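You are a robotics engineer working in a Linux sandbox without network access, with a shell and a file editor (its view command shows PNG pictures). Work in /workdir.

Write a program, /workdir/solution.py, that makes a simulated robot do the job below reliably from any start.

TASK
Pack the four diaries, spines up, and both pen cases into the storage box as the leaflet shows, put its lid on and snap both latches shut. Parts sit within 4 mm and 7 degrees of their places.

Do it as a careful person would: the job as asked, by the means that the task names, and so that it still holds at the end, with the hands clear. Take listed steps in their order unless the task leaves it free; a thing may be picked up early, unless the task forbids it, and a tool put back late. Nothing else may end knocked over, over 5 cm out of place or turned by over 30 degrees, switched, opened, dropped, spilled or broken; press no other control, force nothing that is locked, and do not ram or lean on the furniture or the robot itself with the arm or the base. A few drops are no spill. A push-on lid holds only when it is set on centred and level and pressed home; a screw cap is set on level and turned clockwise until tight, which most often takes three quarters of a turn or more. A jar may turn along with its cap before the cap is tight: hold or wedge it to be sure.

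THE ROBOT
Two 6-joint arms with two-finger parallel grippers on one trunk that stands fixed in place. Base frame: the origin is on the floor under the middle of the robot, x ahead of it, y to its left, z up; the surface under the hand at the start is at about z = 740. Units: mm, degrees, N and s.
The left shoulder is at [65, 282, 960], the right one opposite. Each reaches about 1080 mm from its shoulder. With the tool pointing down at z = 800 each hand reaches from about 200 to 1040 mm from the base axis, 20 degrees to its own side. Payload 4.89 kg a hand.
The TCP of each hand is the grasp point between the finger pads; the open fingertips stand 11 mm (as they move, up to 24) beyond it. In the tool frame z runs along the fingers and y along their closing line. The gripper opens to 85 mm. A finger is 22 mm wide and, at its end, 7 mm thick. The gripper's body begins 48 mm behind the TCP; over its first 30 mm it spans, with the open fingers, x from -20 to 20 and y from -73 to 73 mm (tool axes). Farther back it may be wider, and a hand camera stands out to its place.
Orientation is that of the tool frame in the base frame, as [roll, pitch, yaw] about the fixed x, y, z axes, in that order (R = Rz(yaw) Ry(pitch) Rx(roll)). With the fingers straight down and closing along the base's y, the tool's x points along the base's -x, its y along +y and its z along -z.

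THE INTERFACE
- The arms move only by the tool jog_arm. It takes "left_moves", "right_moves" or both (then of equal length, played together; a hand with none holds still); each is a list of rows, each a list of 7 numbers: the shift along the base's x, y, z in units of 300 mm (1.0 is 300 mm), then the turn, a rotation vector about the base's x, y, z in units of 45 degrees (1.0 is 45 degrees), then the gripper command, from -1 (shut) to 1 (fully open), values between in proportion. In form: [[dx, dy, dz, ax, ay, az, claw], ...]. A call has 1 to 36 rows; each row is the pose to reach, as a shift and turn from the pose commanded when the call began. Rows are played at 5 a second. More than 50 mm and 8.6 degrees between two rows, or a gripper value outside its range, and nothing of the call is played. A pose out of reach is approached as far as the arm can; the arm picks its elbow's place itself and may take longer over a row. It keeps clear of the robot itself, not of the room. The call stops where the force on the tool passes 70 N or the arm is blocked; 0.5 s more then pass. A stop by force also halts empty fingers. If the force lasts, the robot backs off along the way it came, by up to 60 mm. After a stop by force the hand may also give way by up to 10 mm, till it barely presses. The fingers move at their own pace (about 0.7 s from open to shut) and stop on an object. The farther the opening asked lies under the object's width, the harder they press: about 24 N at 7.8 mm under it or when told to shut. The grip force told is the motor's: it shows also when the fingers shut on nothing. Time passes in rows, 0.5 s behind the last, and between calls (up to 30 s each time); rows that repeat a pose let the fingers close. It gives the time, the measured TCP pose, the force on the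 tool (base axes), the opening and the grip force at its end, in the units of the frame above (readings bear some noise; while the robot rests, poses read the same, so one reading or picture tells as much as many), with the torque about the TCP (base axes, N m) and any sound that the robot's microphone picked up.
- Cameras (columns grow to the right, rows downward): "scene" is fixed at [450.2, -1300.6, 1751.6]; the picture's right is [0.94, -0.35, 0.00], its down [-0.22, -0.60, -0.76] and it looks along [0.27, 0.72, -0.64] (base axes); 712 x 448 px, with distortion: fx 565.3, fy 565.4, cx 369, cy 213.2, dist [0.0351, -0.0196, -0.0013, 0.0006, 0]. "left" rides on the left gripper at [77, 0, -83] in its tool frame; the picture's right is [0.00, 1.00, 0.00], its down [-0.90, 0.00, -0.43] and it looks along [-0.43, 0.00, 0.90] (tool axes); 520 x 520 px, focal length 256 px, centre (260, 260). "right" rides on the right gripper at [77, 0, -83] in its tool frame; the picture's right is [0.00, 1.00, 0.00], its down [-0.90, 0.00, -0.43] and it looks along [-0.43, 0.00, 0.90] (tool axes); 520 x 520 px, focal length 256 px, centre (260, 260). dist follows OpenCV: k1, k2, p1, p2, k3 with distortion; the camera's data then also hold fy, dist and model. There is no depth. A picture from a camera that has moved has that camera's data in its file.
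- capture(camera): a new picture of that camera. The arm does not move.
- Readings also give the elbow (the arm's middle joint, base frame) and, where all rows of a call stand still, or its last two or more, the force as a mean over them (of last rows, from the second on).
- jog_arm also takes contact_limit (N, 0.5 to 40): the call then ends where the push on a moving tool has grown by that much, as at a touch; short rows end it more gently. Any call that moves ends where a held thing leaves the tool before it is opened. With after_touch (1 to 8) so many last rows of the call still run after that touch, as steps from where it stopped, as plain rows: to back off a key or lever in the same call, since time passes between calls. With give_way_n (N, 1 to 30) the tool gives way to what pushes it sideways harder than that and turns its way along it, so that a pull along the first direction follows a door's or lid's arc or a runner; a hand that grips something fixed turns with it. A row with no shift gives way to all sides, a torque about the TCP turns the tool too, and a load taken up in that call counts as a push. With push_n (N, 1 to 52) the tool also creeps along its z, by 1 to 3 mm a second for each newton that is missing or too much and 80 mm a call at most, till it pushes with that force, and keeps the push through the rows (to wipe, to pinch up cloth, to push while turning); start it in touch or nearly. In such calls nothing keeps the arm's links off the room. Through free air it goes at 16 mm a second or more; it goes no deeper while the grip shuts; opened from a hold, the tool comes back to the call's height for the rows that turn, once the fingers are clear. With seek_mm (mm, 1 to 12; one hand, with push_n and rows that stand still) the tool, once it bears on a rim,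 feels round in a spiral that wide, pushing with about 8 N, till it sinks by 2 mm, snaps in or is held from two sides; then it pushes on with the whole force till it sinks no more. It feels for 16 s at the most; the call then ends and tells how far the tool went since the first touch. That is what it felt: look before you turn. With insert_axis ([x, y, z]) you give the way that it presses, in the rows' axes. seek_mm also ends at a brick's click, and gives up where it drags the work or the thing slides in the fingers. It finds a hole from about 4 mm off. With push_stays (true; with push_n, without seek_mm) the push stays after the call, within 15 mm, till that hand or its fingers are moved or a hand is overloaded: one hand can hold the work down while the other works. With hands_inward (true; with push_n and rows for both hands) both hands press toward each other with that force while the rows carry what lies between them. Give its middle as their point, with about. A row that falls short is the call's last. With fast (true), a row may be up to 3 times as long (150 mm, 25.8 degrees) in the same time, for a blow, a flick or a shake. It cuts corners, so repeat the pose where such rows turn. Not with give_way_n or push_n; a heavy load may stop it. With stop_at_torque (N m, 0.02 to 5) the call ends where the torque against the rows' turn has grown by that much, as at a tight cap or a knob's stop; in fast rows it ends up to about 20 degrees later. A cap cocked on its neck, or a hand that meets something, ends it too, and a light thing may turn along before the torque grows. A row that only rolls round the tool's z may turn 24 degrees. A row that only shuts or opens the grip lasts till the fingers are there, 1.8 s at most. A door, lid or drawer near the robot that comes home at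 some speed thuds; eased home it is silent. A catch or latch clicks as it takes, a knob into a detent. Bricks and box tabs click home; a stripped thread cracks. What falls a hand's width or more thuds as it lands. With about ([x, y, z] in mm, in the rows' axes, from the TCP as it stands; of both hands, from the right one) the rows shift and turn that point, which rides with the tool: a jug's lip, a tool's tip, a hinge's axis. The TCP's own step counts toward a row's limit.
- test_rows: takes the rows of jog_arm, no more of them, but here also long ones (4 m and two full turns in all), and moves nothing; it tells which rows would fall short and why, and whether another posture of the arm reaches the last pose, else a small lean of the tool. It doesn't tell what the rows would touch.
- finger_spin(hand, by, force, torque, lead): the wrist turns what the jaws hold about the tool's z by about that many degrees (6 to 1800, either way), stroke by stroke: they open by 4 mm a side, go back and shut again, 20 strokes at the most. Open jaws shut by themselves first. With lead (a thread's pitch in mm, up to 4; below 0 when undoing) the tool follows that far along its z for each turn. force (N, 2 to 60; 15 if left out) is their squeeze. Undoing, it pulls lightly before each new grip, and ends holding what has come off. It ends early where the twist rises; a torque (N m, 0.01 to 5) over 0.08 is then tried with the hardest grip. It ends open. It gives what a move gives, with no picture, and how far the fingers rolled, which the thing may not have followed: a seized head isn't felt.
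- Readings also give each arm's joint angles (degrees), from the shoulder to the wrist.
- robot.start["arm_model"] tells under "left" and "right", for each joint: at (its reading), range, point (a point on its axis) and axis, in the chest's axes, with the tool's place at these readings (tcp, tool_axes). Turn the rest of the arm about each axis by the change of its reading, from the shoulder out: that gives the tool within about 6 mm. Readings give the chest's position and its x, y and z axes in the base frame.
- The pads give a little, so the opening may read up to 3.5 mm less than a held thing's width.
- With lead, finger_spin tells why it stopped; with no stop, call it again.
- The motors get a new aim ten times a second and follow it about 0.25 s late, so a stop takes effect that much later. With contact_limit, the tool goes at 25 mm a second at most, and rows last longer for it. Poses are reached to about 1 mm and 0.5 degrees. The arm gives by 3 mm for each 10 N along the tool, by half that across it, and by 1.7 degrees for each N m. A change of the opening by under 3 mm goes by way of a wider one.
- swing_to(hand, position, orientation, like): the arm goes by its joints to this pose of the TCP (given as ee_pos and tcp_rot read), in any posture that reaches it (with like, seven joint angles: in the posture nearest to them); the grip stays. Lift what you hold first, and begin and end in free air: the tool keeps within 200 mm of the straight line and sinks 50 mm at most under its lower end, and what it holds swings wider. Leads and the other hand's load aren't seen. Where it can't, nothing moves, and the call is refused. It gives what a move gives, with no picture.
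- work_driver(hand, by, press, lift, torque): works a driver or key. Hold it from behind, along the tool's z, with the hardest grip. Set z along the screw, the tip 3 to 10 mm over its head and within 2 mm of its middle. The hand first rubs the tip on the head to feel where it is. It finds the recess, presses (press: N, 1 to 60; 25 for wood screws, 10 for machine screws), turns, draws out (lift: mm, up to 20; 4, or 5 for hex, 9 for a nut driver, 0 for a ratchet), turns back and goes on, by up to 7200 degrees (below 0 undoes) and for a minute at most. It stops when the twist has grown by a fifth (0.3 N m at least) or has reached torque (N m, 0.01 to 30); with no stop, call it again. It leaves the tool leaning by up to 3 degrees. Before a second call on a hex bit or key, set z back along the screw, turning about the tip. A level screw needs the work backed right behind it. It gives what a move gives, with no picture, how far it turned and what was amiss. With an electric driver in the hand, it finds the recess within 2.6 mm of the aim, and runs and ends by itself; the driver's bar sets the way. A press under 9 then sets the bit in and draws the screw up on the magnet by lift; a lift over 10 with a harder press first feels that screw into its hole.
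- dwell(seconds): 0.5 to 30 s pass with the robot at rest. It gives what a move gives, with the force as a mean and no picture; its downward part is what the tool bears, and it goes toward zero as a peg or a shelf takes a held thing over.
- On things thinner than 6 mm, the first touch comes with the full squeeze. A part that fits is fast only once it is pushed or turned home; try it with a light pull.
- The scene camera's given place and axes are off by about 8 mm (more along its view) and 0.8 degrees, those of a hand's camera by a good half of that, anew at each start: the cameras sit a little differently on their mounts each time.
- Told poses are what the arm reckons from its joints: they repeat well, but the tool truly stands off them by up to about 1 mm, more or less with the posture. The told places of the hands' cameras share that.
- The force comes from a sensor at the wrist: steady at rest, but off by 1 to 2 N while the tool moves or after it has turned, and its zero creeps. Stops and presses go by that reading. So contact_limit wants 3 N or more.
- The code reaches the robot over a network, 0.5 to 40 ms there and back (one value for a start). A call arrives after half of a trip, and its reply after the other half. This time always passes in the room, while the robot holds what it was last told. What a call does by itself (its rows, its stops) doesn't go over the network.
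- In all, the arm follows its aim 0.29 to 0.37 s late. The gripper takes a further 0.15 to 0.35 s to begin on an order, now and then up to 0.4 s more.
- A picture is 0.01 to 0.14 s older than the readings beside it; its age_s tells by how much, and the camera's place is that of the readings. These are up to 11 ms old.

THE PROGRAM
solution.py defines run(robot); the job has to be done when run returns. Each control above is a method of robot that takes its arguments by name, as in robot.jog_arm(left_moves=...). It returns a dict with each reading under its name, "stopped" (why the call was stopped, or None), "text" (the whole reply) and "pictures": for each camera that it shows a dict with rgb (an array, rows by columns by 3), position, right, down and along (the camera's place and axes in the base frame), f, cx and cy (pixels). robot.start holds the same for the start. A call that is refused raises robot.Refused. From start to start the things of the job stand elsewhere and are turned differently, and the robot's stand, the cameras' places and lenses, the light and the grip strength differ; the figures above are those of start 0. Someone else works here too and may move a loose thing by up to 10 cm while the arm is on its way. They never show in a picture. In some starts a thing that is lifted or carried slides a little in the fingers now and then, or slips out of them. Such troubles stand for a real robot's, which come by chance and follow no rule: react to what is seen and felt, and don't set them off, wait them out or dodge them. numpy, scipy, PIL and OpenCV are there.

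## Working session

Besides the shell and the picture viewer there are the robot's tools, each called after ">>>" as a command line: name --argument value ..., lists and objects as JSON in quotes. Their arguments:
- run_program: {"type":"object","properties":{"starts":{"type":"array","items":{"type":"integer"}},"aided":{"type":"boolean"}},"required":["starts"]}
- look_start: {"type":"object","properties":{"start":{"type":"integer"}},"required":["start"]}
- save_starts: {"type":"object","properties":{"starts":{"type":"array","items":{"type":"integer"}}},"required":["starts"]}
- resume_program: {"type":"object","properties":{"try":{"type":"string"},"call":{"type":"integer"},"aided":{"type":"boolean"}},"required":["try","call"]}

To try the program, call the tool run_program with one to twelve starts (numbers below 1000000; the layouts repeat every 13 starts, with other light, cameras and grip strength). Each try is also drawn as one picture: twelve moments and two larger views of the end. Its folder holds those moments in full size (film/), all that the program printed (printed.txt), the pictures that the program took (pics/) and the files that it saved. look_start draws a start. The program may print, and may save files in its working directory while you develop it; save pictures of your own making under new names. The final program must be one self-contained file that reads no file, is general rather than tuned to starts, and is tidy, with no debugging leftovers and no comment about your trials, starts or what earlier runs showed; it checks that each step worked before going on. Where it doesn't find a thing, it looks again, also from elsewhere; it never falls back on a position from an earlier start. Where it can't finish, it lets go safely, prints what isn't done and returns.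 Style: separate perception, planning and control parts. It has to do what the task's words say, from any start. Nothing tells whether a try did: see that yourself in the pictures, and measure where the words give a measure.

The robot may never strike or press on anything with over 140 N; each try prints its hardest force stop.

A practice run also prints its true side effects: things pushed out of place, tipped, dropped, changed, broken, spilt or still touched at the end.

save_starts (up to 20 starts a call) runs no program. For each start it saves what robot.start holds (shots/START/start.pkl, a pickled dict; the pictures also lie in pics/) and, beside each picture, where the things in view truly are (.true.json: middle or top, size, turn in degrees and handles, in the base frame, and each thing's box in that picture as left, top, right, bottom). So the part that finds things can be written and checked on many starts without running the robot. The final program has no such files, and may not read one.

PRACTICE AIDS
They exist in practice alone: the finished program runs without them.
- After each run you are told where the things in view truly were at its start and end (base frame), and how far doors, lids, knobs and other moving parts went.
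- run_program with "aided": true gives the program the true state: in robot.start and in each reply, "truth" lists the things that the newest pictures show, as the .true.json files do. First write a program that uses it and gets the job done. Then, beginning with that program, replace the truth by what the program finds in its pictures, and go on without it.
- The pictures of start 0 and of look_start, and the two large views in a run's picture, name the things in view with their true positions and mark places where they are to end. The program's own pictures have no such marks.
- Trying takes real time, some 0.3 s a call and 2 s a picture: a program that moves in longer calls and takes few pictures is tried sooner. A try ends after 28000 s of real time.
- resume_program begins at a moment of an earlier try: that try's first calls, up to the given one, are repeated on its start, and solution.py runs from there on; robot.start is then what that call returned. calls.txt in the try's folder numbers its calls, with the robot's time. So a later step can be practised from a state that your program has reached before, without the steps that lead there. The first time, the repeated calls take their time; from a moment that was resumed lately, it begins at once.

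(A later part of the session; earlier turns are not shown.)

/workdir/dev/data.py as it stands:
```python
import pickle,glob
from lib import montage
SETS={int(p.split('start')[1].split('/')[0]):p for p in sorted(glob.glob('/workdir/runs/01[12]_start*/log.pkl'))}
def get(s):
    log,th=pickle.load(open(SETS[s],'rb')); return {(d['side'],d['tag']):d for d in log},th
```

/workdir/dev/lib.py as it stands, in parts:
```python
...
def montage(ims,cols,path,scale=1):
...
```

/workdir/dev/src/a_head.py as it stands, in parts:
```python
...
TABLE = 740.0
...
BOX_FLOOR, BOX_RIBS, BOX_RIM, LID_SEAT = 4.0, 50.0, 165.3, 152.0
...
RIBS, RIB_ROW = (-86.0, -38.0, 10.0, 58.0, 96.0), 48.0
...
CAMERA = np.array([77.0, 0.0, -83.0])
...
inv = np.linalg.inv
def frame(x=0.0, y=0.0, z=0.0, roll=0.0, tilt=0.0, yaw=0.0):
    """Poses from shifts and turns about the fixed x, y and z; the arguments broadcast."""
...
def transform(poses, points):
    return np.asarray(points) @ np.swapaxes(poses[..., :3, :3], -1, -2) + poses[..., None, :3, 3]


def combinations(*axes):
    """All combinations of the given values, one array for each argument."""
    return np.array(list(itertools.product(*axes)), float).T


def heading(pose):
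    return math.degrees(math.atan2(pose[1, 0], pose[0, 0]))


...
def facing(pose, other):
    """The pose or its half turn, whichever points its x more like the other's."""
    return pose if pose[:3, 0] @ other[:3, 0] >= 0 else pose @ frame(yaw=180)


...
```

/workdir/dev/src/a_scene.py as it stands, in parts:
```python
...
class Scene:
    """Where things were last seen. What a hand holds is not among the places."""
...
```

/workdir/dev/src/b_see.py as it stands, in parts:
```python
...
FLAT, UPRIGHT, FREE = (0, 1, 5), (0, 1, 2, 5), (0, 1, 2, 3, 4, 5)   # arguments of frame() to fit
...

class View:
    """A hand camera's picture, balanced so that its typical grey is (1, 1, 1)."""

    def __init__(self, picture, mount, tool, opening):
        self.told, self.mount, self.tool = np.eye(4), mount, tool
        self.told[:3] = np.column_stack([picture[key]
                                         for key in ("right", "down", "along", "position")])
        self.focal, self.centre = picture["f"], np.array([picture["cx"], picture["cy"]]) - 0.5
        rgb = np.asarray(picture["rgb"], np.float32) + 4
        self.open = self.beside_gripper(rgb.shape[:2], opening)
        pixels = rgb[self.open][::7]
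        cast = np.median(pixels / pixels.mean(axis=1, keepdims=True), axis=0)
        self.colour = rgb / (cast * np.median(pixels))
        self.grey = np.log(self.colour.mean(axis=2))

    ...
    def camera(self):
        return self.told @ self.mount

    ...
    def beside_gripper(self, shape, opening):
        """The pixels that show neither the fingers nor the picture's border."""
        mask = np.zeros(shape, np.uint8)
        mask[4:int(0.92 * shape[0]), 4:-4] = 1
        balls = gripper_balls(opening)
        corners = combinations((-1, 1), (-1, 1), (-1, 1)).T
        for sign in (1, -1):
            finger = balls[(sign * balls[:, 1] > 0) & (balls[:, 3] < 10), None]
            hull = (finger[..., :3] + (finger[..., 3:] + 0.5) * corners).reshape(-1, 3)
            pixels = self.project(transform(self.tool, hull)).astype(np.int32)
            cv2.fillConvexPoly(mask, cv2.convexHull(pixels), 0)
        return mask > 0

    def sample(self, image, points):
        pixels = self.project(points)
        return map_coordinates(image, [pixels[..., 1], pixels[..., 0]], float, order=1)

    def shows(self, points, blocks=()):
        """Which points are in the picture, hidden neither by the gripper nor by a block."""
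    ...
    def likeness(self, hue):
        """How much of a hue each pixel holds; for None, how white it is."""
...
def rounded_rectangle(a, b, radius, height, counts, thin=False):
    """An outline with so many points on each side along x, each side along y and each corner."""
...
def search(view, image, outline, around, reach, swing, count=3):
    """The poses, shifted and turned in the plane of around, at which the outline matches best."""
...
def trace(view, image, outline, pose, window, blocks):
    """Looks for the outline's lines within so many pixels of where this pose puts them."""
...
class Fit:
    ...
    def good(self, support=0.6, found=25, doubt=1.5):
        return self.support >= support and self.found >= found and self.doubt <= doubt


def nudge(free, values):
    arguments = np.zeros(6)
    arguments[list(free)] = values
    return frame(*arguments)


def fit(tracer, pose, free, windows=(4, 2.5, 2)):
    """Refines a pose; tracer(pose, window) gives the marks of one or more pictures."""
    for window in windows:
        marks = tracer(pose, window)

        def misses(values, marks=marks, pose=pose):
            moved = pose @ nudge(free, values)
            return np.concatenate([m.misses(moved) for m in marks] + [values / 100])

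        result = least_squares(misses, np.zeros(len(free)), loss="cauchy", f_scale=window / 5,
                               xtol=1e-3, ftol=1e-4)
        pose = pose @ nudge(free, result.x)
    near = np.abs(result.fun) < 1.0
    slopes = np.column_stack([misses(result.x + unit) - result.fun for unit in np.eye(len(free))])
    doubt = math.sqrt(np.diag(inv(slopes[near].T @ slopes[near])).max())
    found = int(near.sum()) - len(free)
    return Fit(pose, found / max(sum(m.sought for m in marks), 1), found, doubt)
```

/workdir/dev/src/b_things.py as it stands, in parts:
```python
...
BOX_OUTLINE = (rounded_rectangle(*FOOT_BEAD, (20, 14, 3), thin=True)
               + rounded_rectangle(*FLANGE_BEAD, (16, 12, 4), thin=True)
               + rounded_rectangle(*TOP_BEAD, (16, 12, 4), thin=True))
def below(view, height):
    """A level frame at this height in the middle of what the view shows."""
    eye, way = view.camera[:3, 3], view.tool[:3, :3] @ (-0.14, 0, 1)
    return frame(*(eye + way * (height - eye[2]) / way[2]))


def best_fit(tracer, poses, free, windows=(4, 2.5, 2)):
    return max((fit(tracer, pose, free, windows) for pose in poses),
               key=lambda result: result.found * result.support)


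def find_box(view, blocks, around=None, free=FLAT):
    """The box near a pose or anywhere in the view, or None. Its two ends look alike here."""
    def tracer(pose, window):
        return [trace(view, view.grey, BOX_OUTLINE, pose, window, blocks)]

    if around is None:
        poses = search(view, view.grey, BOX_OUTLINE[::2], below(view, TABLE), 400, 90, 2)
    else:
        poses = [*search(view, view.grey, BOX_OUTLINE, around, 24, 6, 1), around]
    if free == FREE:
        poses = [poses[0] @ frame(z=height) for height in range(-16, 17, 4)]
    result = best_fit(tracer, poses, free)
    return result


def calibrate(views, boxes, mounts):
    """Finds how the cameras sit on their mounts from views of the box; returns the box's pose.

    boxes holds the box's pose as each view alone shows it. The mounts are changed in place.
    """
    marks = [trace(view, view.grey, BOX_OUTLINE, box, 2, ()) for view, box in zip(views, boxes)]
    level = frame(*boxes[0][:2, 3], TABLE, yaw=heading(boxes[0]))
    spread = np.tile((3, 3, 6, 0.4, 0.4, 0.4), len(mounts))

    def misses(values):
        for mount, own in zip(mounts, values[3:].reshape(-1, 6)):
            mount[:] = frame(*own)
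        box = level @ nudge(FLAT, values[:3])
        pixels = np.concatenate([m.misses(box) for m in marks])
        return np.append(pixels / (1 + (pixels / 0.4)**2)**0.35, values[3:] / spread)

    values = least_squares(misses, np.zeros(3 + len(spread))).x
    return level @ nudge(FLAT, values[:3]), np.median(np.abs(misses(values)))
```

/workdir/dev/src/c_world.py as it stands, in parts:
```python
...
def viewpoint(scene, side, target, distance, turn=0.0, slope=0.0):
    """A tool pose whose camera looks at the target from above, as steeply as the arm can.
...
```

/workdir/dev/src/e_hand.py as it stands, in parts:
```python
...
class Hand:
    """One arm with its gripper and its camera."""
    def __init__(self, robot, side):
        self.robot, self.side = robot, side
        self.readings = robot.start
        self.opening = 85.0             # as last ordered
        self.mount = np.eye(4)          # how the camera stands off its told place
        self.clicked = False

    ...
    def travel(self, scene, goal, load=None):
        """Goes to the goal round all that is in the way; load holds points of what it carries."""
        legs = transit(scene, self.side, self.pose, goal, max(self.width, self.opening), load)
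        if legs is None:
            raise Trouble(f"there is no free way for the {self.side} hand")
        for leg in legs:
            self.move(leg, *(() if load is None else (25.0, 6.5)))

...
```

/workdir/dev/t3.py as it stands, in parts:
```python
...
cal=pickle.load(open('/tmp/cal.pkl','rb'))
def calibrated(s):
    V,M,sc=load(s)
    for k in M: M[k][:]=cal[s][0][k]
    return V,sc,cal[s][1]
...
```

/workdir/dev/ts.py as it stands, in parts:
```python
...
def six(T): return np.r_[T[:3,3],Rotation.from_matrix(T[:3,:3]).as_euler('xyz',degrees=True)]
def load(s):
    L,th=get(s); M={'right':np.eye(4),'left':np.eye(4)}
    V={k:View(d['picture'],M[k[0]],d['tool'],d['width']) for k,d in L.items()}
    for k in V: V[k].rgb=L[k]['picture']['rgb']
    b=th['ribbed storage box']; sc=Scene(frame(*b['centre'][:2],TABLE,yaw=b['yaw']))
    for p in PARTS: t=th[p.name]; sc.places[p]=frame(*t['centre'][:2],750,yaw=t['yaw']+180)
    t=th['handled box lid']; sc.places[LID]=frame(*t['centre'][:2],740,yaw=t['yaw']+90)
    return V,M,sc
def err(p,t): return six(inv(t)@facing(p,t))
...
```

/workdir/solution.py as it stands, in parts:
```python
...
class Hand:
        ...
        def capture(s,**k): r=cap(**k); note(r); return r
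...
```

View /tmp/m.png

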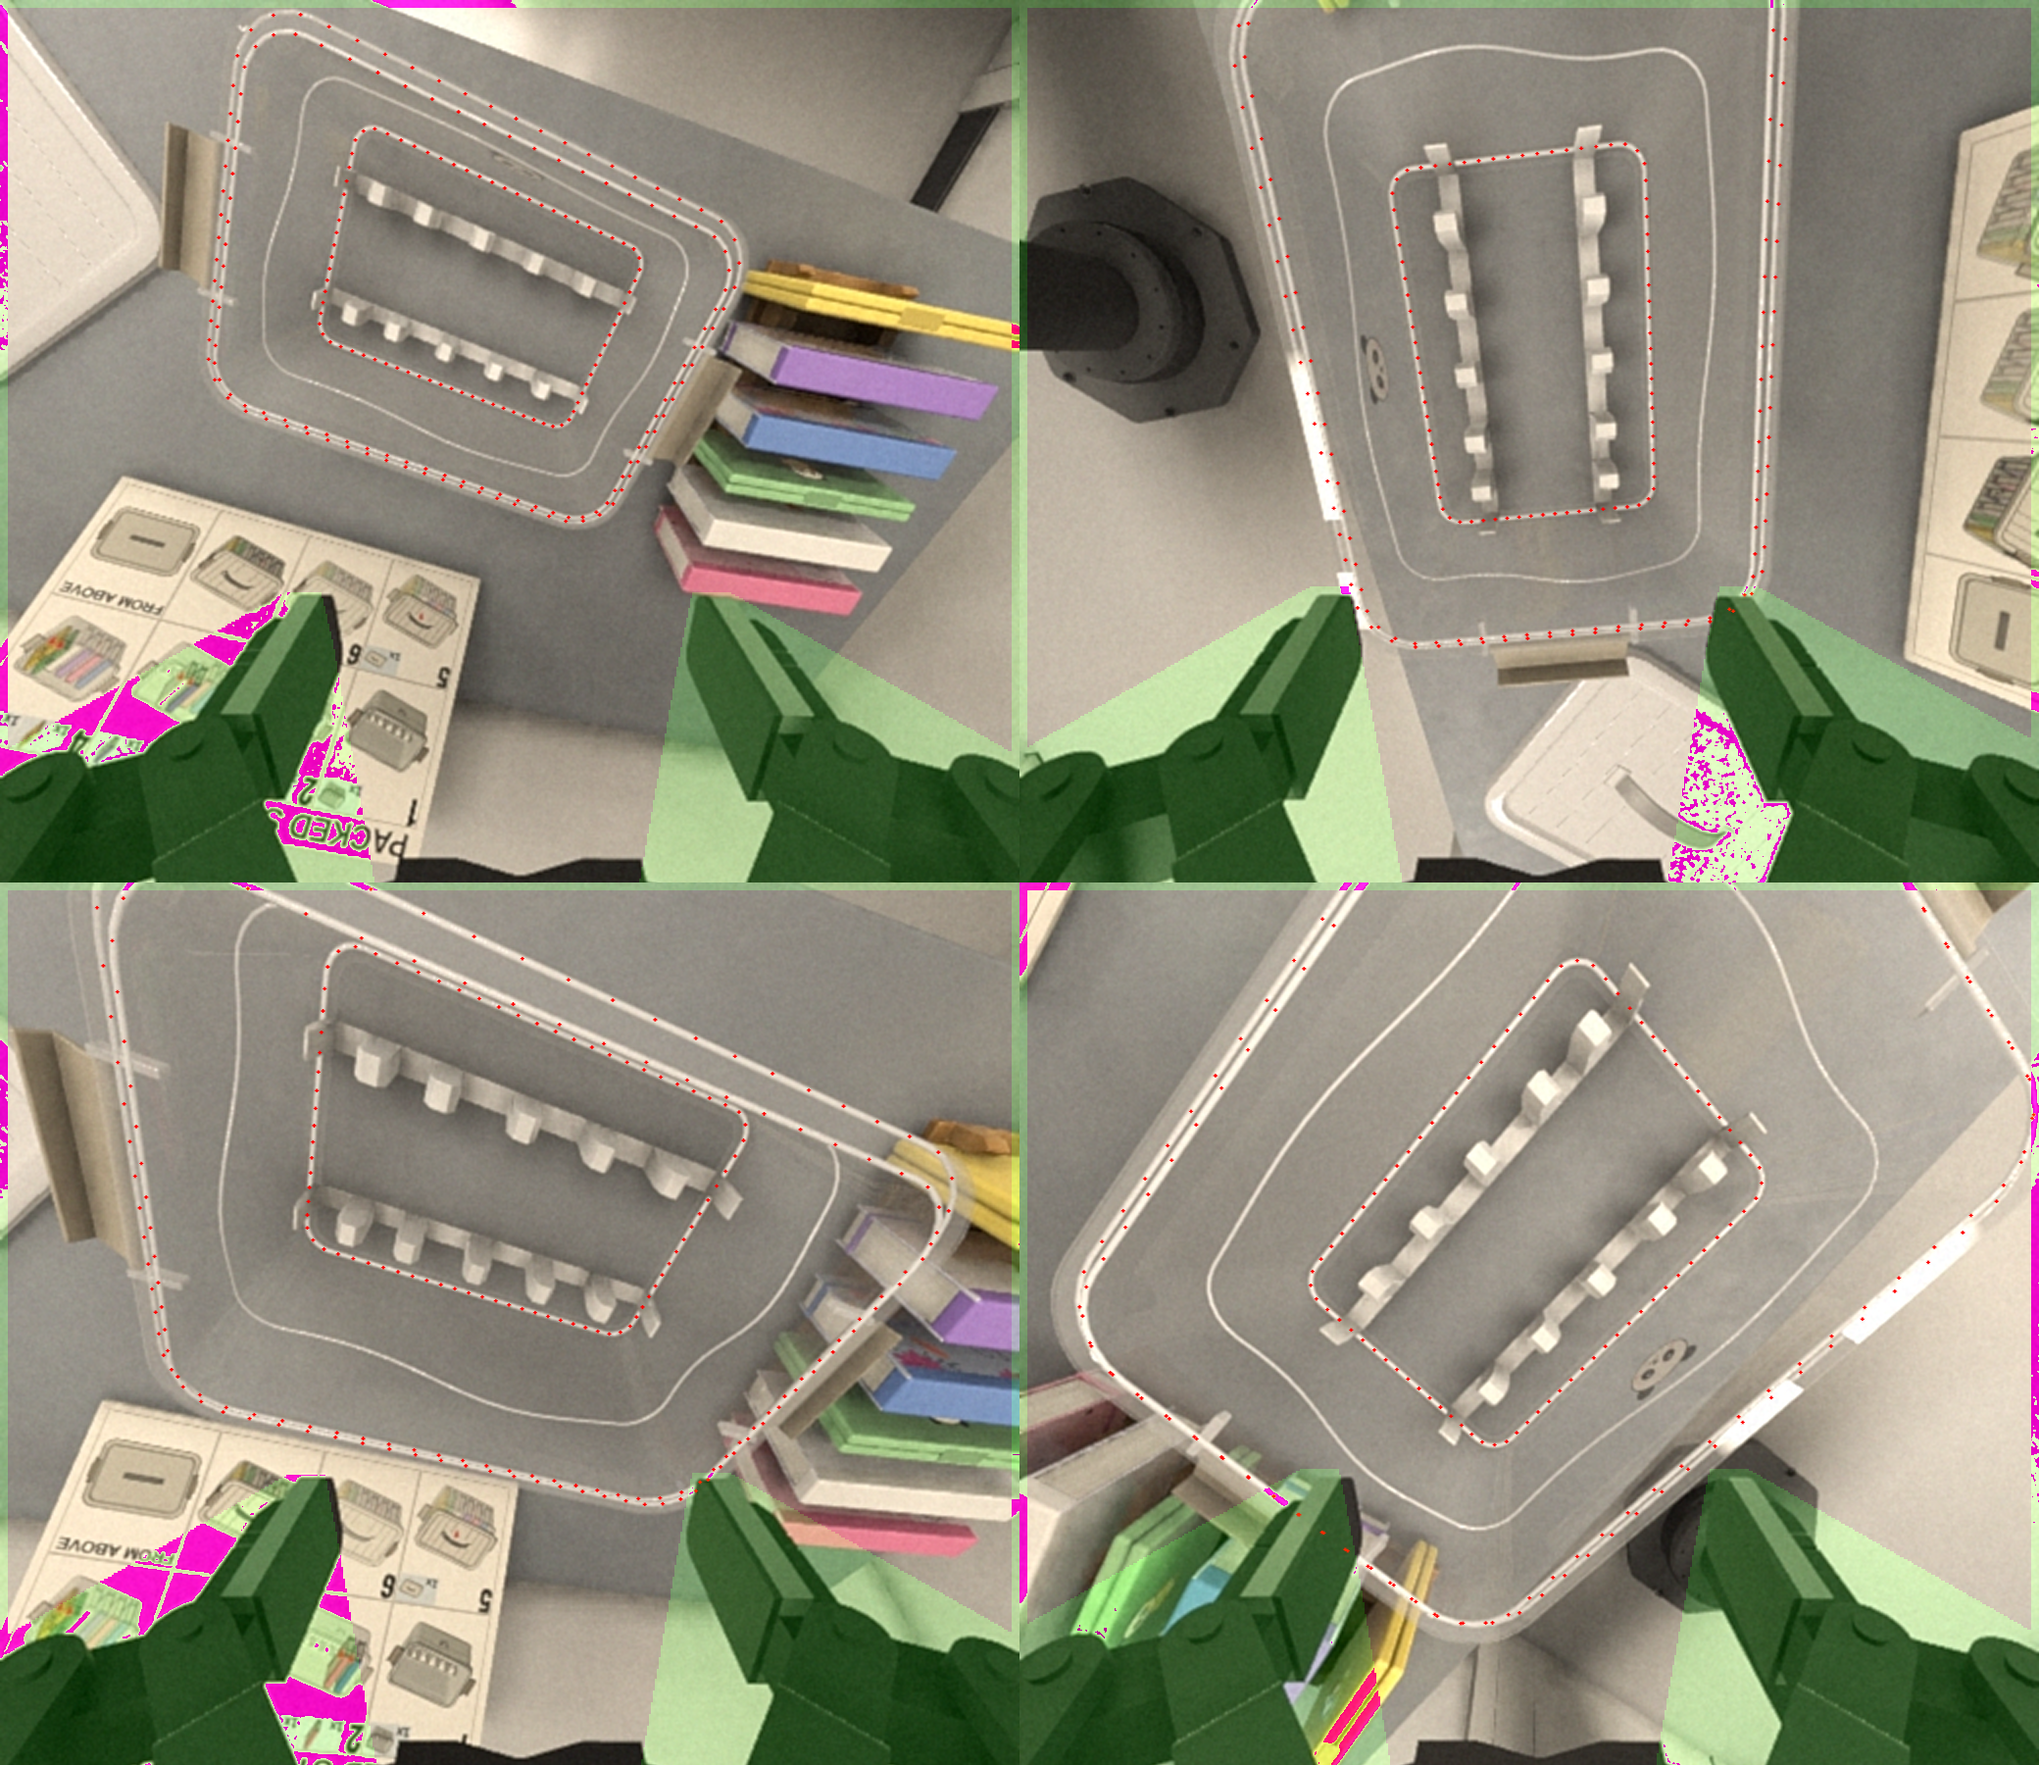

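```bash
cd /workdir/dev; python - <<'EOF'
s=open('src/b_see.py').read()
s=s.replace('int(0.92 * shape[0])','int(0.81 * shape[0])')
a=s.index('def fit(')
s=s[:a]+'''def robust_step(misses, spread, scale):
    """The values that bring most of misses(values) to zero, and how doubtful the worst one is.

    spread tells how large each value is likely to be; scale, which misses count as outliers.
    """
    start = misses(np.zeros(len(spread)))
    slopes = np.column_stack([misses(0.1 * unit) - start for unit in np.eye(len(spread))]) / 0.1
    values = np.zeros(len(spread))
    for wide in np.geomspace(8, 1, 10):
        weighted = slopes.T / (1 + ((start + slopes @ values) / (wide * scale))**2)
        covariance = inv(weighted @ slopes + np.diag(1.0 / np.square(spread)))
        values = -covariance @ weighted @ start
    return values, math.sqrt(covariance.diagonal().max())


def fit(tracer, pose, free, windows=(4, 2.5, 2)):
    """Refines a pose; tracer(pose, window) gives the marks of one or more pictures."""
    def misses(values):
        moved = pose @ nudge(free, values)
        return np.concatenate([m.misses(moved) for m in marks])

    for window in windows:
        marks = tracer(pose, window)
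        values, doubt = robust_step(misses, np.full(len(free), 10.0), window / 5)
        pose = pose @ nudge(free, values)
    found = int((np.abs(misses(0)) < 1.0).sum())
    return Fit(pose, found / max(sum(m.sought for m in marks), 1), found, doubt)


'''
open('src/b_see.py','w').write(s)
s=open('src/b_things.py').read()
a=s.index('def find_box')
s=s[:a]+'''def find_box(view, blocks, around=None, free=FLAT):
    """The box near a pose or anywhere in the view. Its two ends look alike here."""
    def tracer(pose, window):
        return [trace(view, view.grey, BOX_OUTLINE, pose, window, blocks)]

    if around is None:
        poses = search(view, view.grey, BOX_OUTLINE[::2], below(view, TABLE), 400, 90, 2)
    else:
        poses = [around, *search(view, view.grey, BOX_OUTLINE, around, 24, 6, 1)]
    if free == FLAT:
        return best_fit(tracer, poses, free)
    poses = [pose @ frame(z=height) for pose in poses for height in (-8, 0, 8)]
    return best_fit(tracer, poses, free, (7, 5, 3, 2, 2))


def calibrate(views, box, mounts):
    """Finds how the cameras sit from views of the box: changes the mounts, and returns the box's
    pose and the views that do not agree with it."""
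    def misses(values):
        for mount, old, change in zip(mounts, before, values[3:].reshape(-1, 6)):
            mount[:] = old @ frame(*change)
        return np.concatenate([m.misses(box @ nudge(FLAT, values[:3])) for m in marks.values()])

    marks = {}
    spread = np.append((20, 20, 5), np.tile((3, 3, 6, 0.4, 0.4, 0.4), len(mounts)))
    for view in views + views:
        alone = find_box(view, (), box, FREE)
        if alone.good(0.7, 60):
            marks[view] = trace(view, view.grey, BOX_OUTLINE, alone.pose, 2, ())
            before = [mount.copy() for mount in mounts]
            values, _ = robust_step(misses, spread, 0.6)
            misses(values)
            box = box @ nudge(FLAT, values[:3])
    return box, [np.median(np.abs(marks[view].misses(box))) if view in marks else 9 for view in views]


'''
open('src/b_things.py','w').write(s)
s=open('ts.py').read()
a=s.index("    ks=[k")
s=s[:a]+'''    ks=[('right','survey'),('left','survey')]+[k for k in V if 'box' in k[1]]
    box,res=calibrate([V[k] for k in ks],frame(*r.pose[:2,3],TABLE,yaw=heading(r.pose)),list(M.values()))
    print('    sup',np.round(res,2).tolist(),'box',err(box,sc.box)[[0,1,5]],six(M['right']),six(M['left']),f't {time.time()-t0:.1f}')
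    out[s]=(M,facing(box,sc.box))
  pickle.dump(out,open('/tmp/cal.pkl','wb'))
'''
open('ts.py','w').write(s)
EOF
python ts.py | grep sup; python t3.py | tail -7
```

```text
    sup [0.15, 0.34, 0.2, 0.36, 0.18, 0.26, 0.23, 0.39] box [-1.  -0.2  0.1] [ 0.9 -1.2 -6.4  0.5  0.  -0. ] [-1.1  4.8  4.2 -0.8  0.2 -0.1] t 9.9
    sup [0.22, 0.28, 0.5, 0.43, 0.39, 0.52, 0.28, 0.63] box [ 0.1 -0.6 -0.3] [ 4.3  6.4  9.6  0.1  0.2 -0.1] [ 1.1 -0.6  9.3  0.5  0.4 -0.5] t 9.0
    sup [0.15, 0.23, 0.78, 0.25, 0.98, 0.84, 0.46, 0.65] box [0.  0.4 0.4] [-4.3  0.4  6.6  0.2  0.2  0.4] [ 0.5  1.   6.3 -0.2  0.2  0.2] t 8.4
    sup [0.25, 0.26, 1.69, 0.33, 1.16, 0.78, 0.55, 0.75] box [-0.7 -0.4 -0.5] [-2.8 -0.1 -1.5 -0.1  0.2 -0.2] [ 8.2 -0.2 -0.7 -0.6 -0.4  0.1] t 9.3
    sup [0.14, 0.23, 0.47, 0.37, 0.25, 0.68, 0.43, 0.37] box [-0.1 -0.7  0.4] [-1.2  1.1 -2.7  0.2 -0.   0.2] [ 7.5 -3.9 -1.8  0.1  0.1 -0.3] t 8.2
    sup [0.21, 0.28, 0.29, 0.35, 0.34, 0.27, 0.28, 0.4] box [-0.3 -0.2 -0.2] [-1.3  6.1  2.9 -0.1  0.3 -0.4] [ 2.6 -3.1 -0.6 -0.4  0.   0.4] t 8.7
    sup [0.24, 0.2, 0.26, 0.48, 0.4, 0.35, 0.33, 0.22] box [-0.3  0.6 -0.1] [ 0.6 -0.3  2.7 -0.4  0.1 -0.1] [-2.5 -1.8 -4.6 -0.4 -0.3 -0.2] t 9.2
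    sup [0.17, 0.23, 0.58, 0.41, 0.35, 1.04, 1.22, 1.33] box [-0.9 -0.8 -0.1] [-0.8  0.2 -0.3  0.4 -0.  -0.5] [ 4.9 -1.5  1.3  0.5 -0.1 -0.6] t 6.7
    sup [0.18, 0.16, 0.48, 0.38, 0.36, 0.26, 0.65, 0.7] box [0.2 0.7 0.7] [ 1.6  3.2  1.6 -0.  -0.  -0.1] [-3.5  3.6 -7.5 -0.  -0.  -0.2] t 8.3
    sup [0.21, 0.25, 0.3, 0.33, 0.42, 0.49, 0.31, 0.51] box [ 0.3 -0.8  0.5] [-0.  -2.1  1.8 -0.4 -0.1 -0.2] [ 0.   1.1 12.6  0.2  0.  -0.3] t 8.7
    sup [0.22, 0.27, 0.52, 0.17, 0.55, 0.52, 0.51, 0.37] box [-0.3  0.2  0. ] [ 0.7 -1.9 13.3 -0.3 -0.2 -0. ] [-3.1 -0.2 10.8  0.3 -0.7 -0.5] t 6.3
    sup [0.2, 0.23, 0.52, 0.21, 0.36, 0.3, 0.44, 0.62] box [-0.4 -0.2 -0.4] [-0.5 -0.3  2.3 -0.2  0.9  0.1] [ -1.1  -3.2 -12.   -0.2   0.2  -0. ] t 6.9
('right', 'survey') [-0.11, 0.06, 0.01, 0.93] [0.21, 0.22, 0.04, 0.04]
('right', 'box-115') [-0.28, 0.08, 0.0, 0.9] [0.8, 0.83, 0.09, 0.04]
('right', 'box0') [0.12, 0.11, 0.01, 0.88] [0.27, 0.32, 0.04, 0.04]
('right', 'box115') [-0.15, -0.08, -0.01, 0.94] [0.66, 0.57, 0.09, 0.05]
('left', 'box-115') [0.09, -0.03, -0.0, 0.93] [0.73, 0.7, 0.09, 0.03]
('left', 'box0') [0.01, -0.34, -0.01, 0.88] [0.49, 0.46, 0.08, 0.04]
('left', 'box115') [-0.1, -0.38, 0.02, 0.9] [0.51, 0.73, 0.08, 0.04]
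```

```bash
cd /workdir/dev; cat > t4.py <<'EOF'
from t3 import *
np.set_printoptions(precision=2)
for s in (134,132,138):
    V,sc,box=calibrated(s); L,_=get(s)
    for k,v in V.items():
        if 'box' not in k[1] and k[1]!='survey': continue
        f=find_box(v,(),box,FREE); cam=box@inv(f.pose)@v.camera
        print(s,k[0][0],k[1][:7].ljust(7),'mount',six(inv(v.told)@cam),'box',six(inv(box)@f.pose)[:3],round(f.support,2),'age',L[k]['picture'].get('age_s'),L[k]['picture']['f'],six(inv(v.tool)@v.told)[:3])
EOF
python t4.py
```

```text
134 l survey  mount [ 6.2   1.09 -0.43 -0.34 -0.26 -0.12] box [-0.51  0.17  1.07] 0.88 age 0.044 256.4 [ 76.76   0.11 -83.58]
134 r survey  mount [-1.55  1.55 -1.11  0.06  0.03 -0.29] box [-0.3  -0.28 -0.38] 0.92 age 0.024 256.4 [ 77.76   0.41 -83.17]
134 r box-115 mount [-0.13  0.75 -1.86  0.24  0.17 -0.32] box [ 1.58 -2.44 -0.56] 0.85 age 0.05 256.4 [ 76.51  -0.94 -83.16]
134 r box0    mount [-0.89  2.11 -1.37  0.18  0.02 -0.36] box [ 0.45  0.22 -0.72] 0.89 age 0.055 256.4 [ 77.99  -0.05 -83.4 ]
134 r box115  mount [-3.94  1.73 -2.07  0.32  0.14 -0.25] box [ 0.31 -1.84 -1.06] 0.94 age 0.027 256.4 [ 76.71   0.97 -83.04]
134 l box-115 mount [ 6.36  2.63  0.18 -0.41 -0.17 -0.07] box [-0.38  1.32  0.25] 0.95 age 0.031 256.4 [ 77.36  -0.24 -83.19]
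134 l box0    mount [ 7.7   1.01 -0.81 -0.31 -0.41 -0.11] box [ 0.08  1.47 -0.12] 0.96 age 0.051 256.4 [ 76.96   0.11 -83.14]
134 l box115  mount [ 8.08  2.76  0.08 -0.17 -0.18 -0.1 ] box [0.4  1.02 0.07] 0.9 age 0.038 256.4 [ 77.04   0.31 -83.29]
132 l survey  mount [-0.53  1.89  7.11 -0.1   0.26  0.27] box [-0.77  0.14  0.72] 0.76 age 0.046 256.4 [ 76.75   0.42 -83.12]
132 r survey  mount [-2.73  1.72  7.02  0.38  0.05  0.24] box [-0.   -0.06 -0.02] 0.93 age 0.042 256.4 [ 77.87   0.78 -83.28]
132 r box-115 mount [-1.4   0.35  5.93  0.4  -0.15  0.13] box [ 1.4  -0.36 -0.56] 0.87 age 0.029 256.4 [ 77.09  -1.   -83.27]
132 r box0    mount [-2.31  1.72  6.81  0.43 -0.02  0.2 ] box [ 0.33  0.17 -0.28] 0.89 age 0.049 256.4 [ 77.77   0.39 -83.29]
132 r box115  mount [-4.91  0.87  6.03  0.29  0.06  0.24] box [ 0.96 -1.18 -0.63] 0.94 age 0.025 256.4 [ 75.82   0.68 -83.55]
132 l box-115 mount [-0.02  1.6   6.5  -0.25  0.48  0.29] box [-1.55  0.44 -0.07] 0.97 age 0.048 256.4 [ 77.31   0.08 -83.13]
132 l box0    mount [ 1.    0.64  6.62 -0.14  0.11  0.18] box [-0.04  0.49  0.55] 0.87 age 0.031 256.4 [ 76.56   0.45 -83.25]
132 l box115  mount [-0.04  1.85  6.29  0.06  0.43  0.28] box [-0.49  0.82 -0.29] 0.85 age 0.048 256.4 [ 76.51  -0.18 -83.23]
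138 l survey  mount [ 8.61  3.17 -0.69  0.8  -0.37 -0.28] box [-1.21  1.92 -3.11] 0.84 age 0.039 256.4 [ 76.49  -0.37 -83.35]
138 r survey  mount [-0.96  0.91 -0.18  0.47 -0.06 -0.52] box [-0.08 -0.37 -0.01] 0.95 age 0.043 256.4 [ 76.3    0.84 -82.97]
138 r box-115 mount [-0.86  0.1  -0.49  0.22 -0.06 -0.45] box [ 0.03 -0.91 -0.13] 0.94 age 0.05 256.4 [ 78.05   0.44 -82.77]
138 r box0    mount [-0.89  0.28 -0.62  0.48 -0.04 -0.49] box [-0.75 -0.42 -0.02] 0.97 age 0.034 256.4 [ 75.95   0.71 -82.79]
138 r box115  mount [-2.11  0.   -0.31  0.35  0.21 -0.37] box [-0.18 -0.42  0.07] 0.98 age 0.051 256.4 [ 76.64  -0.96 -83.43]
138 l box-115 mount [ 3.92 -2.58  0.8   0.48 -0.2  -0.45] box [ 0.06  1.57 -0.03] 0.91 age 0.037 256.4 [ 76.7    0.59 -83.08]
138 l box0    mount [ 6.51 -1.69  0.99  0.52 -0.18 -0.43] box [ 0.31  1.74 -0.03] 0.9 age 0.028 256.4 [ 76.25  -0.01 -82.85]
138 l box115  mount [ 4.35  1.33  1.86  0.6  -0.15 -0.39] box [ 0.34  2.31 -0.18] 0.92 age 0.043 256.4 [ 77.07  -0.18 -82.95]
```

```bash
cd /workdir/dev; cat > e6.py <<'EOF'
np.set_printoptions(precision=2,suppress=True,linewidth=200)
def six(T): return np.r_[T[:3,3],Rotation.from_matrix(T[:3,:3]).as_euler('xyz',degrees=True)]
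def run(robot):
    h=Hand(robot,'right'); sc=Scene()
    for turn,dist,slope in((-115,330,0),(0,300,25),(115,270,0)):
        v=viewpoint(sc,'right',np.array([791,-246,820.]),dist,turn,slope); h.travel(sc,v)
        print('end ',six(inv(v)@h.pose),h.readings['t'])
        for k in range(3):
            p=robot.capture(camera='right')['pictures']['right']; print('  cam',transform(inv(v),[p['position']])[0]-CAMERA)
            h.readings=robot.dwell(seconds=0.5); print('  dw ',six(inv(v)@h.pose),transform(inv(v)@h.pose,[CAMERA])[0]-CAMERA,h.readings['t'])
EOF
cat > build.sh <<'EOF'
#!/bin/bash
cd /workdir/dev/src; cat a_head.py a_grip.py a_scene.py b_see.py b_things.py c_arm.py c_world.py d_plan.py e_hand.py $(ls f_job.py 2>/dev/null) > /workdir/solution.py
cd ..; for f in "$@"; do cat $f >> /workdir/solution.py; done
EOF
chmod +x build.sh; ./build.sh e6.py
```

```text
(no output)
```

>>> run_program --starts '[134]' --aided true

```text
start 134: the program ran to its end; ended at 26 s after 24 calls; force stops 0; side effects: none; picture: runs/013_start134/film.png
truly, at the start (base frame, mm): ribbed storage box middle [791.0, -246.0, 822.0], turned -95.0 degrees; blue diary middle [802.0, 78.0, 812.0], turned -174.0 degrees; pink diary middle [950.0, 93.0, 812.0], turned -174.0 degrees; purple diary middle [749.0, 73.0, 812.0], turned -174.0 degrees; white diary middle [897.0, 88.0, 812.0], turned -174.0 degrees; green pen case middle [850.0, 83.0, 810.0], turned -174.0 degrees; yellow pen case middle [701.0, 68.0, 810.0], turned -174.0 degrees; handled box lid middle [845.0, -709.0, 760.0], turned -46.0 degrees; left ribbed box latch middle [809.0, -62.0, 876.0], turned to 120.0 degrees (shut 0.0, open 120.0); book rack middle [828.0, 81.0, 762.0],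 turned 6.0 degrees; right ribbed box latch middle [773.0, -430.0, 876.0], turned to 120.0 degrees (shut 0.0, open 120.0)
truly, at the end (base frame, mm): ribbed storage box middle [791.0, -246.0, 822.0], turned -95.0 degrees; blue diary middle [802.0, 78.0, 812.0], turned -174.0 degrees; pink diary middle [950.0, 93.0, 812.0], turned -174.0 degrees; purple diary middle [749.0, 73.0, 812.0], turned -174.0 degrees; white diary middle [897.0, 88.0, 812.0], turned -174.0 degrees; green pen case middle [850.0, 83.0, 810.0], turned -174.0 degrees; yellow pen case middle [701.0, 68.0, 810.0], turned -174.0 degrees; handled box lid middle [845.0, -709.0, 760.0], turned -46.0 degrees; left ribbed box latch middle [809.0, -62.0, 876.0], turned to 120.0 degrees (shut 0.0, open 120.0); right ribbed box latch middle [773.0, -430.0, 876.0], turned to 120.0 degrees (shut 0.0, open 120.0); book rack middle [828.0, 81.0, 762.0], turned 6.0 degrees
truly, parts that move: left ribbed box latch turns from 0 (shut) to 120 (open) degrees: 120 at the start, 120 to 120 on the way, 120 at the end; right ribbed box latch turns from 0 (shut) to 120 (open) degrees: 120 at the start, 120 to 120 on the way, 120 at the end
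end  [ 0.81  0.06  0.   -0.08  0.1  -0.11] 5.3
  cam [-0.07 -1.1  -0.41]
  dw  [ 0.81  0.06  0.   -0.08  0.1  -0.11] [ 0.67 -0.21 -0.13] 6.4
  cam [-0.05 -1.1  -0.51]
  dw  [ 0.81  0.06  0.   -0.08  0.1  -0.11] [ 0.67 -0.21 -0.13] 7.4
  cam [-0.05 -1.1  -0.51]
  dw  [ 0.81  0.06  0.   -0.08  0.1  -0.11] [ 0.67 -0.21 -0.13] 8.4
end  [-0.75 -0.1   0.26 -0.13  0.1  -0.11] 14.1
  cam [-0.1  -0.56 -0.29]
  dw  [-0.78 -0.1   0.17 -0.13  0.1  -0.11] [-0.93 -0.43  0.03] 15.1
  cam [-0.1  -0.56 -0.29]
  dw  [-0.78 -0.1   0.17 -0.13  0.1  -0.11] [-0.93 -0.43  0.03] 16.2
  cam [-0.1  -0.56 -0.29]
  dw  [-0.78 -0.1   0.17 -0.13  0.1  -0.11] [-0.93 -0.43  0.03] 17.2
end  [ 0.54  0.18 -0.14 -0.11 -0.1   0.09] 22.9
  cam [ 0.02  1.   -0.3 ]
  dw  [ 0.54  0.18 -0.14 -0.11 -0.1   0.09] [ 0.68  0.13 -0.  ] 23.9
  cam [-0.05  1.08 -0.31]
  dw  [ 0.54  0.18 -0.14 -0.11 -0.1   0.09] [ 0.68  0.13 -0.  ] 24.9
  cam [-0.05  1.08 -0.31]
  dw  [ 0.54  0.18 -0.14 -0.11 -0.1   0.09] [ 0.68  0.13 -0.  ] 26.0
```

```bash
cd /workdir/dev; cat > t5.py <<'EOF'
from t3 import *
np.set_printoptions(precision=2)
A=[];rows=[]
for s in SETS:
    V,sc,box=calibrated(s)
    for k,v in V.items():
        A.append(six(inv(v.tool)@v.told))
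        if 'box' in k[1] or k==('right','survey'):
            f=find_box(v,(),box,FREE); rows.append((s,k,v.tool,v.told,inv(f.pose)@v.camera,box,sc.box))
A=np.array(A); print(A.mean(0),A.std(0)); pickle.dump((rows,A.mean(0)),open('/tmp/rows.pkl','wb'))
EOF
python t5.py; cat > t6.py <<'EOF'
from t3 import *
np.set_printoptions(precision=2)
rows,nom=pickle.load(open('/tmp/rows.pkl','rb')); N=frame(*nom)
for s in SETS:
    R=[r for r in rows if r[0]==s]; out=[]
    for mode in(0,1):
        def res(x):
            box=R[0][5]@nudge(FLAT,x[:3]); o=[]
            for _,k,tool,told,cb,_,_ in R:
                cam=(told if mode==0 else tool@N)@frame(*(x[3:9] if k[0]=='right' else x[9:15]))
                o.append(six(inv(box@frame(z=80))@cam@inv(cb)@frame(z=80))*[1,1,1,2,2,2])
            return np.concatenate(o)
        r=least_squares(res,np.zeros(15)); out.append(np.sqrt((r.fun.reshape(-1,6)**2).mean(0))); out.append(err(R[0][5]@nudge(FLAT,r.x[:3]),R[0][6])[[0,1,5]])
    print(s,*out)
for r in rows[:21]: print(r[0],r[1],'world diff',(r[3]-r[2]@frame(77,0,-83))[:3,3],np.degrees(Rotation.from_matrix((r[3]@inv(r[2]@N))[:3,:3]).as_rotvec()))
EOF
python t6.py
```

```text
[ 76.82   0.05 -83.1  -25.49  -0.    90.  ] [0.61 0.56 0.43 0.06 0.05 0.04]
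3 [0.4  0.16 0.21 0.1  0.12 0.05] [-1.04 -0.22  0.27] [0.24 0.13 0.17 0.09 0.14 0.08] [-0.65 -0.23  0.18]
131 [0.33 0.63 0.3  0.22 0.16 0.05] [ 0.17 -0.47 -0.04] [0.17 0.18 0.21 0.11 0.15 0.05] [ 0.32  0.66 -0.52]
132 [0.68 0.63 0.29 0.26 0.2  0.08] [0.33 0.25 0.71] [0.73 0.15 0.27 0.2  0.19 0.1 ] [0.54 0.4  0.76]
134 [0.35 1.27 0.31 0.2  0.21 0.09] [-0.26 -0.6   0.18] [0.15 0.81 0.29 0.14 0.17 0.07] [-0.09  0.11 -0.1 ]
135 [0.77 0.39 0.24 0.12 0.13 0.05] [ 0.01 -0.56  0.37] [0.23 0.22 0.24 0.17 0.11 0.06] [ 0.44 -0.52  0.5 ]
136 [0.12 0.3  0.23 0.23 0.19 0.06] [-0.38 -0.24 -0.09] [0.14 0.66 0.26 0.23 0.19 0.07] [ 0.02  0.17 -0.02]
137 [0.55 0.27 0.16 0.22 0.19 0.06] [-0.18  0.64 -0.32] [0.15 0.35 0.24 0.25 0.16 0.09] [-0.49  0.31 -0.15]
138 [0.29 1.06 0.15 0.24 0.23 0.05] [-0.84 -0.2  -0.15] [0.11 0.31 0.16 0.1  0.23 0.07] [-0.81  0.48  0.02]
139 [0.38 0.64 0.24 0.14 0.09 0.06] [0.14 0.65 0.53] [0.37 0.18 0.2  0.09 0.1  0.09] [-0.22  0.3   0.68]
140 [0.26 0.55 0.27 0.1  0.19 0.07] [ 0.16 -0.91  0.65] [0.11 0.14 0.27 0.18 0.12 0.05] [ 0.13 -0.58  0.81]
141 [0.42 0.39 0.25 0.26 0.11 0.09] [-0.06  0.08  0.43] [0.16 0.12 0.21 0.17 0.11 0.07] [-0.36  0.26  0.31]
142 [0.35 0.5  0.3  0.11 0.17 0.03] [-0.22 -0.21 -0.51] [0.14 0.1  0.17 0.11 0.11 0.06] [ 0.07  0.05 -0.48]
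3 ('right', 'survey') world diff [-0.1  -0.57  0.29] [-0.05 -0.02 -0.03]
3 ('right', 'box-115') world diff [-0.24 -0.85  0.38] [ 0.02 -0.01  0.04]
3 ('right', 'box0') world diff [ 0.31 -0.82  0.47] [-0.01  0.02  0.04]
3 ('right', 'box115') world diff [ 0.13 -0.62  0.1 ] [ 0.04 -0.    0.03]
3 ('left', 'box-115') world diff [-0.31 -0.08 -0.01] [-0.03  0.02  0.04]
3 ('left', 'box0') world diff [-0.29  0.06  0.32] [ 0.01 -0.03  0.01]
3 ('left', 'box115') world diff [-0.37  0.35  0.03] [-0.05 -0.03 -0.01]
131 ('right', 'survey') world diff [ 0.74 -0.71 -0.01] [-0.02 -0.16  0.03]
131 ('right', 'box-115') world diff [0.95 0.18 0.02] [ 0.05 -0.15 -0.04]
131 ('right', 'box0') world diff [ 0.78 -0.45 -0.46] [ 0.06 -0.13 -0.02]
131 ('right', 'box115') world diff [ 1.45 -0.81  0.18] [ 0.01 -0.05  0.01]
131 ('left', 'box-115') world diff [-0.35 -0.15  0.12] [-0.04 -0.09 -0.02]
131 ('left', 'box0') world diff [-0.29 -0.36  0.49] [ 0.06 -0.13  0.02]
131 ('left', 'box115') world diff [-0.33 -0.26  0.13] [-0.01 -0.15 -0.04]
132 ('right', 'survey') world diff [-1.07  0.51  0.22] [ 0.   -0.06 -0.01]
132 ('right', 'box-115') world diff [-0.99  0.17  0.28] [ 0.01 -0.08 -0.01]
132 ('right', 'box0') world diff [-0.9   0.12  0.05] [-0.02 -0.11  0.03]
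132 ('right', 'box115') world diff [-1.34  0.45  0.38] [-0.04 -0.08 -0.  ]
132 ('left', 'box-115') world diff [0.27 0.06 0.2 ] [ 0.   -0.01  0.05]
132 ('left', 'box0') world diff [0.55 0.11 0.37] [-0.01 -0.01  0.  ]
132 ('left', 'box115') world diff [0.3  0.46 0.15] [-0.02  0.02 -0.03]
```

```bash
cd /workdir/dev; python - <<'EOF'
s=open('src/b_see.py').read()
s=s.replace('''        self.told, self.mount, self.tool = np.eye(4), mount, tool
        self.told[:3] = np.column_stack([picture[key]
                                         for key in ("right", "down", "along", "position")])
''','''        self.mount, self.tool = mount, tool
''').replace('return self.told @ self.mount','return self.tool @ self.mount')
s=s.replace('''class View:''','''def told_mount(picture, tool):
    """The camera's pose in the tool frame, as the robot tells it."""
    camera = np.eye(4)
    camera[:3] = np.column_stack([picture[key] for key in ("right", "down", "along", "position")])
    return inv(tool) @ camera


class View:''')
s=s.replace("finger[..., 3:] + 0.5","finger[..., 3:] + 1")
open('src/b_see.py','w').write(s)
s=open('src/e_hand.py').read()
s=s.replace("        self.mount = np.eye(4)          # how the camera stands off its told place\n","        self.mount = told_mount(robot.start[\"pictures\"][side], self.pose)\n")
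open('src/e_hand.py','w').write(s)
s=open('src/b_things.py').read()
a=s.index('def calibrate')
s=s[:a]+'''def calibrate(views, box):
    """Finds how a camera sits on its hand from its views of the box, and corrects its mount.

    Returns the box's pose and, for each view, by how many pixels it typically misses that pose.
    """
    def misses(values):
        mount[:] = before @ frame(*values[3:])
        return np.concatenate([m.misses(box @ nudge(FLAT, values[:3])) for m in marks.values()])

    mount, marks = views[0].mount, {}
    for view in views + views:
        alone = find_box(view, (), box, FREE)
        if alone.good(0.7, 60):
            marks[view] = trace(view, view.grey, BOX_OUTLINE, alone.pose, 2, ())
            before = mount.copy()
            values, _ = robust_step(misses, (20, 20, 5, 3, 3, 6, 0.4, 0.4, 0.4), 0.6)
            mount[:] = before @ frame(*values[3:])
            box = box @ nudge(FLAT, values[:3])
    return box, [np.median(np.abs(marks[view].misses(box))) if view in marks else math.inf
                 for view in views]


def rib_contrast(views, box):
    """How much brighter the ribs' tops are than their places in a box turned half round."""
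    tops = combinations(RIBS, (-RIB_ROW - 4, -RIB_ROW + 4, RIB_ROW - 4, RIB_ROW + 4), [BOX_RIBS]).T
    contrasts = []
    for view in views:
        here, there = (transform(pose, tops) for pose in (box, box @ frame(yaw=180)))
        contrast = view.sample(view.grey, here) - view.sample(view.grey, there)
        contrasts += list(contrast[view.shows(here) & view.shows(there)])
    return np.mean(contrasts)


def top_outline(part):
    x, y, z = part.size
    return rounded_rectangle(x / 2, y / 2, 3.0, z, (5, 22, 0))


def part_tracer(views, part, blocks):
    """Traces those edges of the part's top that stand out against what lies behind it."""
    images, outline = [view.likeness(part.hue) for view in views], top_outline(part)
    outward = np.cross(outline.tangents, (0, 0, 1))

    def tracer(pose, window):
        eyes = [(inv(pose) @ view.camera)[:3, 3] for view in views]
        return [trace(view, image, outline[np.vecdot(eye - outline.points, outward) < 2], pose,
                      window, blocks) for view, image, eye in zip(views, images, eyes)]
    return tracer


def find_part(view, part, blocks, around, reach, swing):
    poses = search(view, view.likeness(part.hue), top_outline(part), around, reach, swing)
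    return best_fit(part_tracer([view], part, blocks), poses, FLAT)


'''
open('src/b_things.py','w').write(s)
s=open('ts.py').read()
s=s.replace("M={'right':np.eye(4),'left':np.eye(4)}","M={k:told_mount(L[k,'survey']['picture'],L[k,'survey']['tool']) for k in('right','left')}")
a=s.index("    ks=[(")
s=s[:a]+'''    box=frame(*r.pose[:2,3],TABLE,yaw=heading(r.pose)); B={}
    for side in M:
        ks=sorted([k for k in V if k[0]==side and k[1] not in('lid','rack')],key=lambda k:k[1]!='survey'); vs=[V[k] for k in ks]
        box,res=calibrate(vs,box); B[side]=facing(box,sc.box)
        print('    sup',s,np.round(res,2).tolist(),'box',err(box,sc.box)[[0,1,5]],six(inv(frame(77,0,-83,-25.49,0,90))@M[side]),f't {time.time()-t0:.1f} rib {rib_contrast(vs[-3:],B[side]):.2f}')
    out[s]=(M,B)
  pickle.dump(out,open('/tmp/cal.pkl','wb'))
'''
open('ts.py','w').write(s)
EOF
python ts.py | grep sup
```

```text
    sup 3 [0.25, 0.17, 0.13, 0.25, 0.12] box [-0.8 -0.2  0.1] [ 0.9 -0.5 -6.5  0.5 -0.  -0. ] t 5.4 rib 0.45
    sup 3 [0.17, 0.18, 0.21, 0.31] box [-0.5 -0.2  0.1] [-1.3  5.2  3.7 -0.8  0.2  0. ] t 9.4 rib 0.64
    sup 131 [0.21, inf, 0.16, 0.17, 0.15] box [ 0.5  0.6 -0.7] [4.5 5.7 9.5 0.  0.  0.4] t 5.5 rib 0.44
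    sup 131 [0.22, 0.21, 0.2, 0.14] box [ 0.3  0.8 -0.5] [ 0.9 -1.8  8.2  0.3  0.4 -0.3] t 9.6 rib 0.55
    sup 132 [0.15, inf, 0.08, 0.25, 0.14] box [1.3 0.3 0.6] [-3.1  1.   5.8  0.3  0.1  0. ] t 4.4 rib 0.51
    sup 132 [0.17, 0.23, 0.22, 0.15] box [-0.5  0.5  0.6] [ 0.2  1.9  6.2 -0.1  0.4  0.1] t 7.7 rib 0.57
    sup 134 [0.17, 0.14, 0.11, 0.31, 0.16] box [ 0.  -0.7 -0.4] [-1.7  0.8 -2.4  0.1  0.1 -0.4] t 4.7 rib 0.50
    sup 134 [0.29, 0.19, 0.26, 0.13] box [-0.2  1.1 -0.4] [ 7.8  2.  -0.  -0.3 -0.3 -0.2] t 8.4 rib 0.61
    sup 135 [0.18, inf, 0.12, 0.24, 0.17] box [ 0.3 -0.4  0.6] [-0.6  1.8 -2.5  0.2 -0.   0.1] t 4.6 rib 0.53
    sup 135 [0.29, 0.15, 0.27, 0.15] box [ 0.5 -0.6  0.3] [ 7.5 -3.4 -1.1  0.2  0.  -0.3] t 8.3 rib 0.66
    sup 136 [0.21, inf, 0.21, 0.26, 0.21] box [-0.1  0.9  0.2] [-0.6  6.   2.6 -0.1  0.3 -0.8] t 5.1 rib 0.42
    sup 136 [0.27, 0.17, 0.15, 0.22] box [ 0.3 -0.6 -0.2] [ 2.5 -2.6 -0.7 -0.3  0.1  0.4] t 8.1 rib 0.41
    sup 137 [0.19, inf, 0.13, 0.35, 0.07] box [-0.4  0.3 -0.1] [-0.3  0.1  2.7 -0.4  0.3  0. ] t 4.3 rib 0.43
    sup 137 [0.21, 0.12, 0.14, 0.11] box [-0.7  0.2 -0.1] [-2.3 -1.8 -4.2 -0.4 -0.3 -0.2] t 7.1 rib 0.52
    sup 138 [0.1, inf, 0.19, 0.18, 0.14] box [-1.   0.2 -0. ] [-1.4  0.5 -0.4  0.3  0.  -0.5] t 4.1 rib 0.57
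    sup 138 [0.31, 0.12, 0.17, 0.28] box [-0.8  0.7 -0.1] [ 5.7 -0.6  1.6  0.5 -0.3 -0.4] t 7.2 rib 0.48
    sup 139 [0.15, inf, 0.18, 0.27, 0.15] box [-0.6  0.4  0.7] [0.1 3.8 1.9 0.  0.2 0. ] t 4.5 rib 0.49
    sup 139 [0.18, 0.16, 0.17, 0.1] box [0.1 0.2 0.6] [-3.4  3.3 -7.6 -0.1 -0.1 -0.2] t 7.8 rib 0.53
    sup 140 [0.12, 0.15, 0.16, 0.37, 0.08] box [ 0.1 -0.5  0.4] [-1.  -1.6  2.1 -0.4  0.  -0. ] t 4.7 rib 0.45
    sup 140 [0.24, 0.2, 0.12, 0.18] box [ 0.4 -0.5  0.5] [-0.1  0.7 12.2  0.1  0.  -0.2] t 7.9 rib 0.58
    sup 141 [0.21, inf, 0.07, 0.17, 0.19] box [-0.3  0.3  0. ] [ 1.9 -1.3 12.9 -0.2 -0.4 -0.2] t 5.3 rib 0.49
    sup 141 [0.18, 0.21, 0.26, 0.14] box [-0.4  0.4  0.2] [-3.4  0.3 10.9  0.4 -0.6 -0.6] t 8.4 rib 0.61
    sup 142 [0.11, 0.35, 0.16, 0.17, 0.15] box [ 0.1  0.  -0.3] [-0.2  1.2  2.6 -0.   0.9  0.1] t 4.6 rib 0.56
    sup 142 [0.16, 0.16, 0.26, 0.11] box [ 0.1  0.  -0.3] [ -0.9  -3.5 -10.   -0.3   0.2  -0.2] t 7.5 rib 0.53
```

```bash
cd /workdir/dev; python - <<'EOF'
from data import *
import numpy as np
ims=[get(s)[0]['right','lid']['picture']['rgb'] for s in (3,135,140)]
log=pickle.load(open('/workdir/runs/007_start2/log.pkl','rb')); print([l[0] for l in log])
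D={l[0]:l[4]['rgb'] for l in log}
ims+=[D[k] for k in('prepurple diary','heldpurple diary','overpurple diary','heldlid','overlid','lidon')]
montage([i[:450] for i in ims],3,'/tmp/m.png',1.2)
EOF
```

```text
['prepurple diary', 'heldpurple diary', 'overpurple diary', 'afterpurple diary', 'heldlid', 'overlid', 'lidon', 'under', 'l120', 'l90', 'l60', 'l30', 'l0', 'end']
```

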